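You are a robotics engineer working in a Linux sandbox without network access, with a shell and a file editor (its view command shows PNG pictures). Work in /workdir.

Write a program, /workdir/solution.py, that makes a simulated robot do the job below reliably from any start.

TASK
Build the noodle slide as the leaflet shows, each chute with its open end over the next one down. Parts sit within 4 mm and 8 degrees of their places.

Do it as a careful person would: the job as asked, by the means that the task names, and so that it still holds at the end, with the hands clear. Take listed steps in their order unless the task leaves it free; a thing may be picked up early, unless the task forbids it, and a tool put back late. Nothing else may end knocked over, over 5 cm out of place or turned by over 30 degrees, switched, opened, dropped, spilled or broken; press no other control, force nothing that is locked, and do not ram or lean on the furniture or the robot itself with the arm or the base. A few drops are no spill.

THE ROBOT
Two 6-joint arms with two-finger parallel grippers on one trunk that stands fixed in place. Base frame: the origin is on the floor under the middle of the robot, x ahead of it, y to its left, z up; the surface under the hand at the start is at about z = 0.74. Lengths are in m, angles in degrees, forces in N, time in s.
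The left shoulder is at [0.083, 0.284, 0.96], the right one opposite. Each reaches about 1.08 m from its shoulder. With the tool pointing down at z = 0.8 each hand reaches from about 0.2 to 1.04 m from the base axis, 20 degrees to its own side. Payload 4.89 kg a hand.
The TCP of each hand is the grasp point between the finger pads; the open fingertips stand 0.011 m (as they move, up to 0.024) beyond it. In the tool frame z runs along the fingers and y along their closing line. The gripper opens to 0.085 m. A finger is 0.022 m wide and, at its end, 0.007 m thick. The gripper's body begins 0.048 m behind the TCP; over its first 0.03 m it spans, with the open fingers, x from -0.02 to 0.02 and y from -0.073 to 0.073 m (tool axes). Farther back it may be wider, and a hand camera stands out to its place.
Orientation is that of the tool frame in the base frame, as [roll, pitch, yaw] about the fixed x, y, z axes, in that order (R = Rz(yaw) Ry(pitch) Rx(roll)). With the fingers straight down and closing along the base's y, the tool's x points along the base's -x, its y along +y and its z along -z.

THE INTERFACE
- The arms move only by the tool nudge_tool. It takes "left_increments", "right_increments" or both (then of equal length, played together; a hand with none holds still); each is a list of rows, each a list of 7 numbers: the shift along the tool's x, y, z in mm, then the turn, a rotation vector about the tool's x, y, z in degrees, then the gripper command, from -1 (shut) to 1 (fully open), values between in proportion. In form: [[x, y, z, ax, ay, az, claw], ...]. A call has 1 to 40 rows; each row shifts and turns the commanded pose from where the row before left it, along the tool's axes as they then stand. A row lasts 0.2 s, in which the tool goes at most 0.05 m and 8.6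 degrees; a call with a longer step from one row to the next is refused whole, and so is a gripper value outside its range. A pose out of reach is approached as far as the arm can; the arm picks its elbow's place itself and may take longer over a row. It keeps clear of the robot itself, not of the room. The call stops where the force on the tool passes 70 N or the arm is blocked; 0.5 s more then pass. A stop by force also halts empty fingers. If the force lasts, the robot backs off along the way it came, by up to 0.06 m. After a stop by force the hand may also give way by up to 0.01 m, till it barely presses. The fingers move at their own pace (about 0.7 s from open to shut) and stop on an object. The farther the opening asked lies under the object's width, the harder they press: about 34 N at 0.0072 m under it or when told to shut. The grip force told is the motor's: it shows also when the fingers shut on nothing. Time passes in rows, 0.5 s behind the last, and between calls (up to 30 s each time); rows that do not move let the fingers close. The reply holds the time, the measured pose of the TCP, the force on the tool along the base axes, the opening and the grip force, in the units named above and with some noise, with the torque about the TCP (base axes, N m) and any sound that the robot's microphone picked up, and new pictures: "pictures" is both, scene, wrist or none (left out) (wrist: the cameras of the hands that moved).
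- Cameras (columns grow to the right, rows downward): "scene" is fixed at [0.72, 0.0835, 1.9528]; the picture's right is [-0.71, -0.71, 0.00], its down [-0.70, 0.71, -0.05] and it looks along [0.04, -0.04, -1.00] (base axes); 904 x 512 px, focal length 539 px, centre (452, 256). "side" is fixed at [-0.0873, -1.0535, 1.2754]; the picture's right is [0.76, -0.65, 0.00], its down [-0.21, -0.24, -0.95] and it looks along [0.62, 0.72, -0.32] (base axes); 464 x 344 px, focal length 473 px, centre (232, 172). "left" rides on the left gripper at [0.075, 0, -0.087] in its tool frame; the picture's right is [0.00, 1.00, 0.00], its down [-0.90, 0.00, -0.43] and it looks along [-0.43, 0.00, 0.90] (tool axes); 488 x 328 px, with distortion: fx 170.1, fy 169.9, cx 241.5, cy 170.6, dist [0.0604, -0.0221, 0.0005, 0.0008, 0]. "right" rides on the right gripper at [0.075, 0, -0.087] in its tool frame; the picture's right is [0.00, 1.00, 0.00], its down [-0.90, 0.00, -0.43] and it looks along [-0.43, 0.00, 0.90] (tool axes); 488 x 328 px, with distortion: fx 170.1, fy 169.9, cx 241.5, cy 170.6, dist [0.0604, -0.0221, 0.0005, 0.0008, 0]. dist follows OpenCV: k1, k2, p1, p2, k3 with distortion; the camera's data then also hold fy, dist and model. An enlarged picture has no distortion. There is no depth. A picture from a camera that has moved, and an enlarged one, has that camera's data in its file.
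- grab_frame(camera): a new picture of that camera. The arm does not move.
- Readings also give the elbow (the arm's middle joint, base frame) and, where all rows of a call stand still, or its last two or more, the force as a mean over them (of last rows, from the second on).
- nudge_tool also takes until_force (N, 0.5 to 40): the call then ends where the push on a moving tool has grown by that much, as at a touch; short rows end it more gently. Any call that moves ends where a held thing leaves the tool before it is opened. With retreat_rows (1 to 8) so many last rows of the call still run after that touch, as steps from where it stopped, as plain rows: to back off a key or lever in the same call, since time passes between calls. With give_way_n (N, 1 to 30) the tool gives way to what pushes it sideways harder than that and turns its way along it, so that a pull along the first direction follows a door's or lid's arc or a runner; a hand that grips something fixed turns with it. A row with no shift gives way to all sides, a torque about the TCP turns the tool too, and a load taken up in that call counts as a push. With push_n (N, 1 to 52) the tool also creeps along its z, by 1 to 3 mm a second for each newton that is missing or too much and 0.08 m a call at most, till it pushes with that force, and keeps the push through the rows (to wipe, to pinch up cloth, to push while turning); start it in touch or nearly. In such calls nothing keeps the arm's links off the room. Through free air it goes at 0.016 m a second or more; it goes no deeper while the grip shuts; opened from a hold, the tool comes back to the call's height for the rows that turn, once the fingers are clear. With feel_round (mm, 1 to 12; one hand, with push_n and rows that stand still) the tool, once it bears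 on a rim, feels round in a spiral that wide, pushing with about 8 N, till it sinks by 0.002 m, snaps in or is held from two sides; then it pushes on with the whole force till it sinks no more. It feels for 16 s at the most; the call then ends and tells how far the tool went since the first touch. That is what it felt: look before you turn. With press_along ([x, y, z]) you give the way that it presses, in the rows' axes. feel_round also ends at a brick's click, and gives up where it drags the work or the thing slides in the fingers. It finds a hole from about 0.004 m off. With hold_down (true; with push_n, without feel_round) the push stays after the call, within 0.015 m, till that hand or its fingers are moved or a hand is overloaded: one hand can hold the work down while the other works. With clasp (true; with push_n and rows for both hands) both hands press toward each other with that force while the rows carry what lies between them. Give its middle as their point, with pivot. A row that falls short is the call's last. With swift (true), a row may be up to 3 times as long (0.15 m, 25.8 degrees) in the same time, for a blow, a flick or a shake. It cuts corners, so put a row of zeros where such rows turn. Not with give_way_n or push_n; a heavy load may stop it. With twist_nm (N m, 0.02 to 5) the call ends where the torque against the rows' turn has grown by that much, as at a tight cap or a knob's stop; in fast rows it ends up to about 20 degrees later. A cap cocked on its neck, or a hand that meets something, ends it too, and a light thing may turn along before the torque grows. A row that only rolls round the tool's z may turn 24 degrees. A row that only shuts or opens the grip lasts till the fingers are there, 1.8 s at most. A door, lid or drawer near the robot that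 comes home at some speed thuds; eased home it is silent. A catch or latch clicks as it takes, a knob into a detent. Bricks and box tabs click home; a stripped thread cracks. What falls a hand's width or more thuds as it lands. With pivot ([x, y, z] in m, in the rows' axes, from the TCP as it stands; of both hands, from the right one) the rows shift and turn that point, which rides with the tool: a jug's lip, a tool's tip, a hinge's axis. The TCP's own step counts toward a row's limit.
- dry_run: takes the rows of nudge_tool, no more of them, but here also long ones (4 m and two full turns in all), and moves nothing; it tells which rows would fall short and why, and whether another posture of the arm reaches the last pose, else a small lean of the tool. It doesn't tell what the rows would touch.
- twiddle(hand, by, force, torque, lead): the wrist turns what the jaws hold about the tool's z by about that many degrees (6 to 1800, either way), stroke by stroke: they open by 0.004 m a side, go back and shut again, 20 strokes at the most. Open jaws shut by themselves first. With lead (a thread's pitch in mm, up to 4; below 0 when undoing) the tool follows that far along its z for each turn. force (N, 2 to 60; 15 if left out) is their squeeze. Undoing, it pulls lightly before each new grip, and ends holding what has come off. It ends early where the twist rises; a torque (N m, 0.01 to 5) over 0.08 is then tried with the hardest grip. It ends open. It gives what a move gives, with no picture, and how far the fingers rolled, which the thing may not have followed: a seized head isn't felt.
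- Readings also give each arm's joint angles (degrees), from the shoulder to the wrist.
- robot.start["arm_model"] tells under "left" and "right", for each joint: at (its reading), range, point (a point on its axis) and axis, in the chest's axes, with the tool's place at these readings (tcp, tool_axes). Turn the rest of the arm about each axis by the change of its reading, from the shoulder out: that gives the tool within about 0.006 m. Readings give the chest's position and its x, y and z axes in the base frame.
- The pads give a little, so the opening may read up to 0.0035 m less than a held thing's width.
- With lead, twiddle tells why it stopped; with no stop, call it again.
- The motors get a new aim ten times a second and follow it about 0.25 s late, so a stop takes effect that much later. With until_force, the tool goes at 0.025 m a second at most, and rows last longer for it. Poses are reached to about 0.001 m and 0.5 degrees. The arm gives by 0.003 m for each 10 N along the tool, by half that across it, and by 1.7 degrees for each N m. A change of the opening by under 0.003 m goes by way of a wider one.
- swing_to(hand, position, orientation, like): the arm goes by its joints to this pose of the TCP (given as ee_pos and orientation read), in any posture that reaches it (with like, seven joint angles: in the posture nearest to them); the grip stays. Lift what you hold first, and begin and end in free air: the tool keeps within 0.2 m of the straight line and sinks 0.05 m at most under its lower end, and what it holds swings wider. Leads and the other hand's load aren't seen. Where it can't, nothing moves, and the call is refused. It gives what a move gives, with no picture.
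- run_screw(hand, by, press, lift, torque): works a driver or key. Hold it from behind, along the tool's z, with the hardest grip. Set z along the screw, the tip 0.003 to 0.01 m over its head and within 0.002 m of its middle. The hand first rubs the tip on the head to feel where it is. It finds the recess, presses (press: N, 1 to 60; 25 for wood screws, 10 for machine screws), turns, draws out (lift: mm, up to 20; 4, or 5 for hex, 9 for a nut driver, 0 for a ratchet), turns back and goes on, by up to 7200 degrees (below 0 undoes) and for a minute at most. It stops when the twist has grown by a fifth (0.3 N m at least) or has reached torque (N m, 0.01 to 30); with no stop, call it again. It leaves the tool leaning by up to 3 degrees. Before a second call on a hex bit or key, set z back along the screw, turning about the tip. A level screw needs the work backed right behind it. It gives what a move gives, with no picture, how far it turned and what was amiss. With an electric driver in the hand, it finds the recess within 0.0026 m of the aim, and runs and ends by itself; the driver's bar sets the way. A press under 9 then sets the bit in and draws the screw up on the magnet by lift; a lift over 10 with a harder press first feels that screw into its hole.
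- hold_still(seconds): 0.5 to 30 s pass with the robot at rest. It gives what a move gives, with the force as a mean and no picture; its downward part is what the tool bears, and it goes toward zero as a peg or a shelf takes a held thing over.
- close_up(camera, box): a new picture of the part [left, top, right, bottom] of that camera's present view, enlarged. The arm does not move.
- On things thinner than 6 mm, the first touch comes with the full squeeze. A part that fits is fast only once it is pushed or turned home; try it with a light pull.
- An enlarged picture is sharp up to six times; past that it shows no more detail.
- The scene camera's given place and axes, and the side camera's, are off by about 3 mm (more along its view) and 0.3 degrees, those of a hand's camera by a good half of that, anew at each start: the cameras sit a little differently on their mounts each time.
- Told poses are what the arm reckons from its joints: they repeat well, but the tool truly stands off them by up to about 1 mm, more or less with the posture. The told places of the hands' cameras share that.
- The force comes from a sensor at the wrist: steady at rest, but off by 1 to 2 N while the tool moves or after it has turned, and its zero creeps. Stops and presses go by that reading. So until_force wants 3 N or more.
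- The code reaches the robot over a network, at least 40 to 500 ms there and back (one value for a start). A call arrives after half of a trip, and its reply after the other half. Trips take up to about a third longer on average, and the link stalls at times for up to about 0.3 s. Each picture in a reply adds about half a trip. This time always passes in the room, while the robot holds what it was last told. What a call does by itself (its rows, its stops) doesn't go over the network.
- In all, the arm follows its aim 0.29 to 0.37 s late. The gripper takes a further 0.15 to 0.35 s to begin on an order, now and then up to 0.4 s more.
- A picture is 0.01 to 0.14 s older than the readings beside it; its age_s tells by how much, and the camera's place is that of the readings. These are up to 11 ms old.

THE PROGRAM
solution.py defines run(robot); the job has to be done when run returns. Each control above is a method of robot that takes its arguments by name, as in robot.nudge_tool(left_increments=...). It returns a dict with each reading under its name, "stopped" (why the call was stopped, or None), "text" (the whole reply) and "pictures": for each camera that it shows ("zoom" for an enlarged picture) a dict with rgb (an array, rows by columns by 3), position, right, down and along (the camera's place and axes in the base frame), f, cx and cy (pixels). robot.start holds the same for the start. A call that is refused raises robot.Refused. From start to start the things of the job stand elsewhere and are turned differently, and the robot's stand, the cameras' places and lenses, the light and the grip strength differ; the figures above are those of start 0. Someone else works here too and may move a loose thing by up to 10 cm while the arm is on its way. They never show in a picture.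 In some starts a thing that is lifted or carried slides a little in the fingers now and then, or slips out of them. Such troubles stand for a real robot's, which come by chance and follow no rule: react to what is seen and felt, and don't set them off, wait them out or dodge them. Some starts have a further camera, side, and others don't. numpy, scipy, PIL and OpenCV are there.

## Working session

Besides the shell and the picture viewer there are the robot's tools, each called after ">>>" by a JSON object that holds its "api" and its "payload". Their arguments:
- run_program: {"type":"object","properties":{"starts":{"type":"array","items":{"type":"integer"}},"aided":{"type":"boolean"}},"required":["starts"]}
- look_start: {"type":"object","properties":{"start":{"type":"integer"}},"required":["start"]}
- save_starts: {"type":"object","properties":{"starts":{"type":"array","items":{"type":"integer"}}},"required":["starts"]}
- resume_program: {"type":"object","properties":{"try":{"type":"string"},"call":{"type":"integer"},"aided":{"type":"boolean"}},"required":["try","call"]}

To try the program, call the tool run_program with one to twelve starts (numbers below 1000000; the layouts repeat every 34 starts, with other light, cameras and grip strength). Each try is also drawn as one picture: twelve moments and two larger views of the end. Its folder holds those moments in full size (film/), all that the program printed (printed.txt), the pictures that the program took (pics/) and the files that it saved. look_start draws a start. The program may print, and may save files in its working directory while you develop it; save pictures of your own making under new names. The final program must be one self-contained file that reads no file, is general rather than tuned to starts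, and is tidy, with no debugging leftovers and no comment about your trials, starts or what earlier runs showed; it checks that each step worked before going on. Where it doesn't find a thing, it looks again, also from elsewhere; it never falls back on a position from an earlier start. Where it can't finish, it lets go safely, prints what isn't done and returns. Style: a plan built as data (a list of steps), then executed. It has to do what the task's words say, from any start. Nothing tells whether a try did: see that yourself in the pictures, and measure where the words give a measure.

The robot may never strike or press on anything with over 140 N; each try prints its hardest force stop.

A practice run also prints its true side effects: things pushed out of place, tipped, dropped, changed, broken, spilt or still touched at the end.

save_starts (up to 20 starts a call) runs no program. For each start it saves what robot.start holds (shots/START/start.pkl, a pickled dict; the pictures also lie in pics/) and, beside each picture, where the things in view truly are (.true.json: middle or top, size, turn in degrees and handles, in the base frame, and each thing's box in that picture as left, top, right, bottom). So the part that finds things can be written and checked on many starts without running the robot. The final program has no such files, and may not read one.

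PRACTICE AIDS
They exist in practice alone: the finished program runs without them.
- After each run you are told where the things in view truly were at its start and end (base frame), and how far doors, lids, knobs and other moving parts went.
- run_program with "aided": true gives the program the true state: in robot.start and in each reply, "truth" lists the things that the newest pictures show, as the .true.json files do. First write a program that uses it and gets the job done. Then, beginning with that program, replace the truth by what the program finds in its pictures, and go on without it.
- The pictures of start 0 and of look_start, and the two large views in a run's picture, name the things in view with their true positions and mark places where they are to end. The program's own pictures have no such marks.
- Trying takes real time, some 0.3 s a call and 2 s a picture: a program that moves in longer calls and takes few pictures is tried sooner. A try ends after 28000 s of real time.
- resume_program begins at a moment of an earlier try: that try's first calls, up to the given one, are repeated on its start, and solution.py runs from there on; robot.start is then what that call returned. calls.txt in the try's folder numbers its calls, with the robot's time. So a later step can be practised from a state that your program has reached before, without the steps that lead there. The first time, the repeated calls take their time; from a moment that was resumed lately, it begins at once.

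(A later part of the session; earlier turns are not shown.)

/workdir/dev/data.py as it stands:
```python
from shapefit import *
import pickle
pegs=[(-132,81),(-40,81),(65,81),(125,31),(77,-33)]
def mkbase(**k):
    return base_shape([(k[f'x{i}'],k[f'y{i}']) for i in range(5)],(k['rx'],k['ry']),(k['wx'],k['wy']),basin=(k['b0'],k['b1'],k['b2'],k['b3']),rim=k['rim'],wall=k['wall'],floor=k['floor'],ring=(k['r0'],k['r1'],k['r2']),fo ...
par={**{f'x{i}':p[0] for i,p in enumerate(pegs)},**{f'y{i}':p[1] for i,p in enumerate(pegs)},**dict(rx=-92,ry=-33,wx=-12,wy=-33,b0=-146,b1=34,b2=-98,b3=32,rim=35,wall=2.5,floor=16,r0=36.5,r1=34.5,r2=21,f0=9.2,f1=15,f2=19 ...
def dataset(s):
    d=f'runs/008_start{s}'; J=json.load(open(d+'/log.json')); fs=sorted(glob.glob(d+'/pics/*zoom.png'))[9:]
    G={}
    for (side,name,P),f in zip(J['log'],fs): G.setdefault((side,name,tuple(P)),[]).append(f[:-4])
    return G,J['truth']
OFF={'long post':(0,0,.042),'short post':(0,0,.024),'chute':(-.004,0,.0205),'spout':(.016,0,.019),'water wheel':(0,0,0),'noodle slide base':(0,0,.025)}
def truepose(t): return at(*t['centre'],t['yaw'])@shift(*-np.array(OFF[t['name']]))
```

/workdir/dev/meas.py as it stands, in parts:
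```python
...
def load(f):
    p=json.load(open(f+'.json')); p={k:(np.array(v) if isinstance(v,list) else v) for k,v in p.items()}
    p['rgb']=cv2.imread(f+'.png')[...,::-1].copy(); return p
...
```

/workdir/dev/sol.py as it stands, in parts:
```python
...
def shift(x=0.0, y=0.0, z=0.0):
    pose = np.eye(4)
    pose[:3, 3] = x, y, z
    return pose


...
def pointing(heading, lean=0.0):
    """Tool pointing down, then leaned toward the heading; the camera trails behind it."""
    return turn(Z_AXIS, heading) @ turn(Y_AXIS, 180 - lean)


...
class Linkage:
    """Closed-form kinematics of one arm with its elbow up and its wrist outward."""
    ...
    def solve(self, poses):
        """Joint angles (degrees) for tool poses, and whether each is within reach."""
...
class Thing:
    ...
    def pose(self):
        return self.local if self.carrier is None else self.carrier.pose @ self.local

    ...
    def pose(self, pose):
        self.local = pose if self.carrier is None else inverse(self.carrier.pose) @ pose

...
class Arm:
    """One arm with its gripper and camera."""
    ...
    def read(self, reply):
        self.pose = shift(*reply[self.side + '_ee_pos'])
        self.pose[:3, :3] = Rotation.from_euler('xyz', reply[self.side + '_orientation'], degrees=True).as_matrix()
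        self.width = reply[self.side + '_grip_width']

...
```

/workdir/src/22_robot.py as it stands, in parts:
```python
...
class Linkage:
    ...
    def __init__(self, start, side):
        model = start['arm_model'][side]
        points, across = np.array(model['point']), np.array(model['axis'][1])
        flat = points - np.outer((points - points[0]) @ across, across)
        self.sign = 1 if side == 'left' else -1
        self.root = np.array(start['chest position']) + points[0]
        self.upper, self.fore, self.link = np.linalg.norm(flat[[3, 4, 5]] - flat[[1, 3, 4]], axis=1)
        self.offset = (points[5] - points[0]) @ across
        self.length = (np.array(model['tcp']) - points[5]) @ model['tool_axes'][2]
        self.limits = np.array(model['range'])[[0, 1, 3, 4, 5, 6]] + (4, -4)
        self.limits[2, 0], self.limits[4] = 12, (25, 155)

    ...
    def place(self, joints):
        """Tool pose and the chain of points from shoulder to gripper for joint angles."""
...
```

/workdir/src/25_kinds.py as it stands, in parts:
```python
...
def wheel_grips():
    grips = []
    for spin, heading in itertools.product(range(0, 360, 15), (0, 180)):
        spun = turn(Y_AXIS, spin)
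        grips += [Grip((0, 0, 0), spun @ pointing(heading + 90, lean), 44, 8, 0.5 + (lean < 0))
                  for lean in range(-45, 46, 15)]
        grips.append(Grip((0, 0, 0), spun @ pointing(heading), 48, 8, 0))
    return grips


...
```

```bash
cd /workdir && cat > dev/t.py <<'EOF'
from plan_test import *
for s in range(0,20):
    st=pickle.load(open(f'shots/{s}/start.pkl','rb')); L=Linkage(st,'right'); print(s,L.root.round(3),round(L.length,3),end=' | ')
print(L.limits,L.upper,L.fore,L.link,L.offset)
for side in ('right',):
  for z in (0.78,0.92):
    for dh in (0,25,-25,50,-50,90,-90):
      row=[]
      for lean in (0,15,30,45,60,-30,-45):
        r=np.arange(.8,1.15,.005); P=np.array([shift(L.root[0]+x,L.root[1],z)@pointing(dh+(180 if lean<0 else 0),lean) for x in r]); q,ok=L.solve(P); row.append(r[ok].max().round(3) if ok.any() else 0)
      print(z,dh,*row)
EOF
python3 dev/t.py
```

```text
0 [ 0.06 -0.42  0.96] 0.242 | 1 [ 0.06 -0.42  0.96] 0.242 | 2 [ 0.06 -0.42  0.96] 0.242 | 3 [ 0.06 -0.42  0.96] 0.242 | 4 [ 0.06 -0.42  0.96] 0.242 | 5 [ 0.06 -0.42  0.96] 0.242 | 6 [ 0.06 -0.42  0.96] 0.242 | 7 [ 0.06 -0.42  0.96] 0.242 | 8 [ 0.06 -0.42  0.96] 0.242 | 9 [ 0.06 -0.42  0.96] 0.242 | 10 [ 0.06 -0.42  0.96] 0.242 | 11 [ 0.06 -0.42  0.96] 0.242 | 12 [ 0.06 -0.42  0.96] 0.242 | 13 [ 0.06 -0.42  0.96] 0.242 | 14 [ 0.06 -0.42  0.96] 0.242 | 15 [ 0.06 -0.42  0.96] 0.242 | 16 [ 0.06 -0.42  0.96] 0.242 | 17 [ 0.06 -0.42  0.96] 0.242 | 18 [ 0.06 -0.42  0.96] 0.242 | 19 [ 0.06 -0.42  0.96] 0.242 | [[-166.  166.]
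 [ -91.  108.]
 [  12.  160.]
 [ -62.  269.]
 [  25.  155.]
 [-171.  171.]] 0.42501143678046815 0.392045314060608 3.72122885358572e-05 0.13402144
0.78 0 0.82 0.88 0.94 0.99 1.03 0.865 0
0.78 25 0.82 0.875 0.93 0.975 1.005 0.93 0.975
0.78 -25 0.82 0.875 0.93 0.975 1.005 0.93 0.975
0.78 50 0.82 0.86 0.895 0.92 0.94 0.895 0.92
0.78 -50 0.82 0.86 0.895 0.92 0.94 0.895 0.92
0.78 90 0.82 0.815 0.81 0.805 0 0.81 0.805
0.78 -90 0.82 0.815 0.81 0.805 0 0.81 0.805
0.92 0 0 0.86 0.925 0.98 1.025 0.865 0
0.92 25 0 0.855 0.91 0.96 1.0 0.91 0.96
0.92 -25 0 0.855 0.91 0.96 1.0 0.91 0.96
0.92 50 0 0.835 0.875 0.91 0.935 0.875 0.91
0.92 -50 0 0.835 0.875 0.91 0.935 0.875 0.91
0.92 90 0 0 0 0 0 0 0
0.92 -90 0 0 0 0 0 0 0
```

```bash
cd /workdir && python3 - <<'EOF'
s=open('src/22_robot.py').read()
s=s.replace('''        self.upper, self.fore, self.link = np.linalg.norm(flat[[3, 4, 5]] - flat[[1, 3, 4]], axis=1)
''','''        self.upper, self.fore = np.linalg.norm(flat[[3, 4]] - flat[[1, 3]], axis=1)
        self.link = abs((points[6] - points[4]) @ model['axis'][5])
''')
open('src/22_robot.py','w').write(s)
s=open('src/25_kinds.py').read()
s=s.replace("pointing(heading + 90, lean), 44, 8, 0.5 + (lean < 0))","pointing(heading + 90, lean), 44, 7 - abs(lean) / 15, 0.5 + (lean < 0))")
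open('src/25_kinds.py','w').write(s)
EOF
cat > dev/t.py <<'EOF'
from plan_test import *
for s in range(0,20,4):
    st=pickle.load(open(f'shots/{s}/start.pkl','rb'))
    for side in ('left','right'):
        A=Arm(types.SimpleNamespace(start=st),side); q=np.array(st[side+'_joint angles'])[[0,1,3,4,5,6]]; L=A.linkage
        print(s,side,round(L.link,4),round(L.length,4),(L.solve(A.pose)[0]-q).round(1),(L.place(q)[0]-A.pose)[:3,3].round(4),A.pose[:3,3].round(2))
EOF
python3 dev/t.py; export OMP_NUM_THREADS=1 OPENBLAS_NUM_THREADS=1 WHY=1; (timeout 560 python3 dev/plan_test.py 0 1 2 3 4 5 6 7 8 9 > /tmp/a.txt 2>&1 & sleep 2; timeout 560 python3 dev/plan_test.py 10 11 12 13 14 15 16 17 18 19 > /tmp/b.txt 2>&1; wait; cat /tmp/a.txt /tmp/b.txt | sed -E 's#/w26/c[01]##g; s#/w40##g; s#/c0##g; s#(lo|sh):##g')
```

```text
0 left 0.1 0.2421 [ 0.1 -0.  -0.   0.   0.   0.1] [-0.0003  0.0005 -0.0006] [0.65 0.39 0.98]
0 right 0.0999 0.242 [-0.  -0.   0.1 -0.1 -0.  -0. ] [0.0006 0.0001 0.0004] [ 0.63 -0.18  1.02]
4 left 0.1 0.242 [-0.   0.  -0.1 -0.1  0.  -0. ] [-0.0002 -0.0001 -0.0004] [0.7 0.3 1. ]
4 right 0.1 0.242 [-0.1 -0.  -0.1 -0.1 -0.1 -0.1] [-0.0002  0.0001 -0.0007] [ 0.55 -0.12  1.04]
8 left 0.1 0.242 [ 0.1  0.1 -0.1 -0.  -0.   0.1] [-0.0004  0.0005 -0.0001] [0.64 0.32 1.08]
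8 right 0.1 0.2421 [ 0.  0. -0. -0.  0.  0.] [-0.0002 -0.0001 -0.0001] [ 0.52 -0.2   1.02]
12 left 0.1 0.242 [ 0.  -0.  -0.   0.   0.  -0.1] [-0.0001  0.0003 -0.0006] [0.52 0.21 1.02]
12 right 0.1 0.2421 [ 0.   0.  -0.  -0.1 -0.   0. ] [ 0.0003 -0.0002  0.0005] [ 0.54 -0.15  1.03]
16 left 0.1 0.2421 [ 0. -0.  0. -0. -0.  0.] [0.0002 0.0002 0.0001] [0.6  0.36 1.07]
16 right 0.1 0.2421 [ 0.   0.   0.  -0.1 -0.  -0.1] [ 0.0004 -0.0001  0.0005] [ 0.54 -0.16  1.02]
0 2s wa:r0/w48 cu:l7/w6 l15 l30 r15 r15 r0 l30 l30 l30 l45 ch:r0 ch:r15 ch:r21/c2 ch:r33/c2 sp:r0/w30>RELAY>l30/w30
1 1s wa:r0/w48 cu:l30/w6 r0 r0 l0 l0 l15 r15 l30 l15 l0 ch:r16 ch:r15 ch:r0 ch:r0 sp:r15/w30
2 1s wa:r0/w48 cu:l7/w6 l15 l15 l30 r15 l0 l15 l15 l15 l30 ch:r0 ch:r15 ch:r33/c2 ch:r28/w7/c4 sp:r0/w30>RELAY>l15/w30
long post 993.0 192.0 740.0 yaw 134.0 tilt 0.0 -> 917.7 106.6 826.0 yaw -91.0 tilt 0.0
    take left {'body3': 36, 'self': 47, 'body4': 33, 'body5': 8}
    take right {}
    give left {'self': 244, 'body5': 20, 'body4': 60, 'OK': 236, 'body3': 72, 'back': 8}
    give right {'OK': 188, 'self': 84}
3 5s wa:r0/w48 cu:l7/w6 l15 l15 l15 l15 l0 l15 l15 FAIL l30 ch:l16 ch:l25/w7/c4 ch:r30 ch:r28/w7/c4 sp:r0/w30>RELAY>l15/w30
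4 1s wa:r0/w48 cu:l7/w6 l15 r15 r15 l30 r0 l15 l15 l45 l30 ch:r0 ch:r0 ch:r8 ch:r29 sp:r30/w30
5 2s wa:r0/w48 cu:l7/w6 l15 l15 l30 l15 r0 l15 l15 l15 l30 ch:r0 ch:r15 ch:r14/c2 ch:r29>RELAY>l16 sp:r0/w30>RELAY>l15/w30
6 1s wa:r0/w48 cu:l7/w6 l15 l30 r15 r0 l15 l30 l30 l30 l45 ch:r0 ch:r15 ch:r30 ch:r33/c2 sp:r0/w30>RELAY>l30/w30
long post 978.0 121.0 740.0 yaw -99.0 tilt 0.0 -> 909.6 44.8 826.0 yaw -88.0 tilt 0.0
    take left {'body3': 36, 'self': 45, 'body4': 34, 'body5': 7}
    take right {'body3': 6, 'self': 3, 'body5': 4, 'body4': 1}
    give left {'body5': 20, 'self': 212, 'body4': 60, 'OK': 204, 'body3': 64, 'back': 8}
    give right {'OK': 224, 'self': 140, 'body3': 32}
7 5s wa:r0/w48 cu:l7/w6 l15 l15 l30 l30 r0 l15 l15 FAIL l30 ch:r0 ch:r0 ch:r16 ch:r33/c2 sp:r0/w30>RELAY>l15/w30
8 1s wa:r0/w48 cu:l7/w6 l15 r15 r15 r30 r0 l15 l30 l30 r15 ch:r0 ch:r0 ch:r16 ch:r25/w7/c4 sp:r30/w30
no leaflet
9 1s wa:r0/w48 cu:l7/w6 l15 r15 r15 l45 r0 l30 l30 l30 r30 ch:r0 ch:r0 ch:r16 ch:r30/c1>RELAY>r30 sp:r30/w30
10 1s wa:r0/w44 cu:l30/w6 r15 r15 r0 r30 r0 l30 r15 l30 r15 ch:r0 ch:r0 ch:r8 ch:r21/c2 sp:r30/w30
11 1s wa:r0/w44 cu:l7/w6 l15 l15 r15 l30 r0 l15 l15 l30 l30 ch:r0 ch:r15 ch:r30 ch:l21/c2 sp:l15/w30
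12 1s wa:r0/w48 cu:l7/w6 l15 l30 r15 r15 l15 l15 l15 l45 l45 ch:r0 ch:r0 ch:r16 ch:r21/c4 sp:r45/w30
13 1s wa:r0/w48 cu:l7/w6 l30 l15 l0 l0 l0 l30 l30 l15 l0 ch:r0 ch:r0 ch:r0 ch:r16 sp:r30/w30
14 1s wa:r0/w48 cu:l7/w6 l15 l15 r15 l15 l0 l15 l15 l15 l30 ch:r0 ch:r15 ch:r30 ch:r28/w7/c4 sp:r30/w30>RELAY>l30/w30
no leaflet
short post 1069.0 227.0 740.0 yaw 65.0 tilt 0.0 -> 965.8 -217.7 826.0 yaw -91.0 tilt 0.0
    take left {'floor': 56, 'OK': 16}
    take right {}
    give left {}
    give right {'OK': 816, 'body4': 24, 'body3': 72}
15 6s wa:r14/w48 cu:l7/w6 r30 r15 r15 r15 r0 l30 l30 r45 FAIL ch:r0 ch:r0 ch:r16 ch:r21/c2 sp:r0/w30>RELAY>l45/w30
no leaflet
16 1s wa:r0/w48 cu:l7/w6 l0 l0 l15 r15 r0 l0 l0 l15 l15 ch:r0 ch:r16 ch:r15 ch:r28/w7/c5>RELAY>r0 sp:r0/w30
17 1s wa:r0/w48 cu:l7/w6 l15 l15 r15 r15 r0 l15 l15 l15 l30 ch:r0 ch:r0 ch:r16 ch:r30/c1>RELAY>l30 sp:r45/w30
18 1s wa:r0/w48 cu:l7/w6 l15 r15 l30 l30 r0 l15 l15 r30 l30 ch:r0 ch:r0 ch:r16 ch:r28/w7/c4 sp:r45/w30
19 1s wa:r0/w48 cu:l7/w6 l15 l0 l0 l0 l0 l30 l30 l45 l0 ch:r0 ch:r0 ch:r0 ch:r16 sp:r30/w30
```

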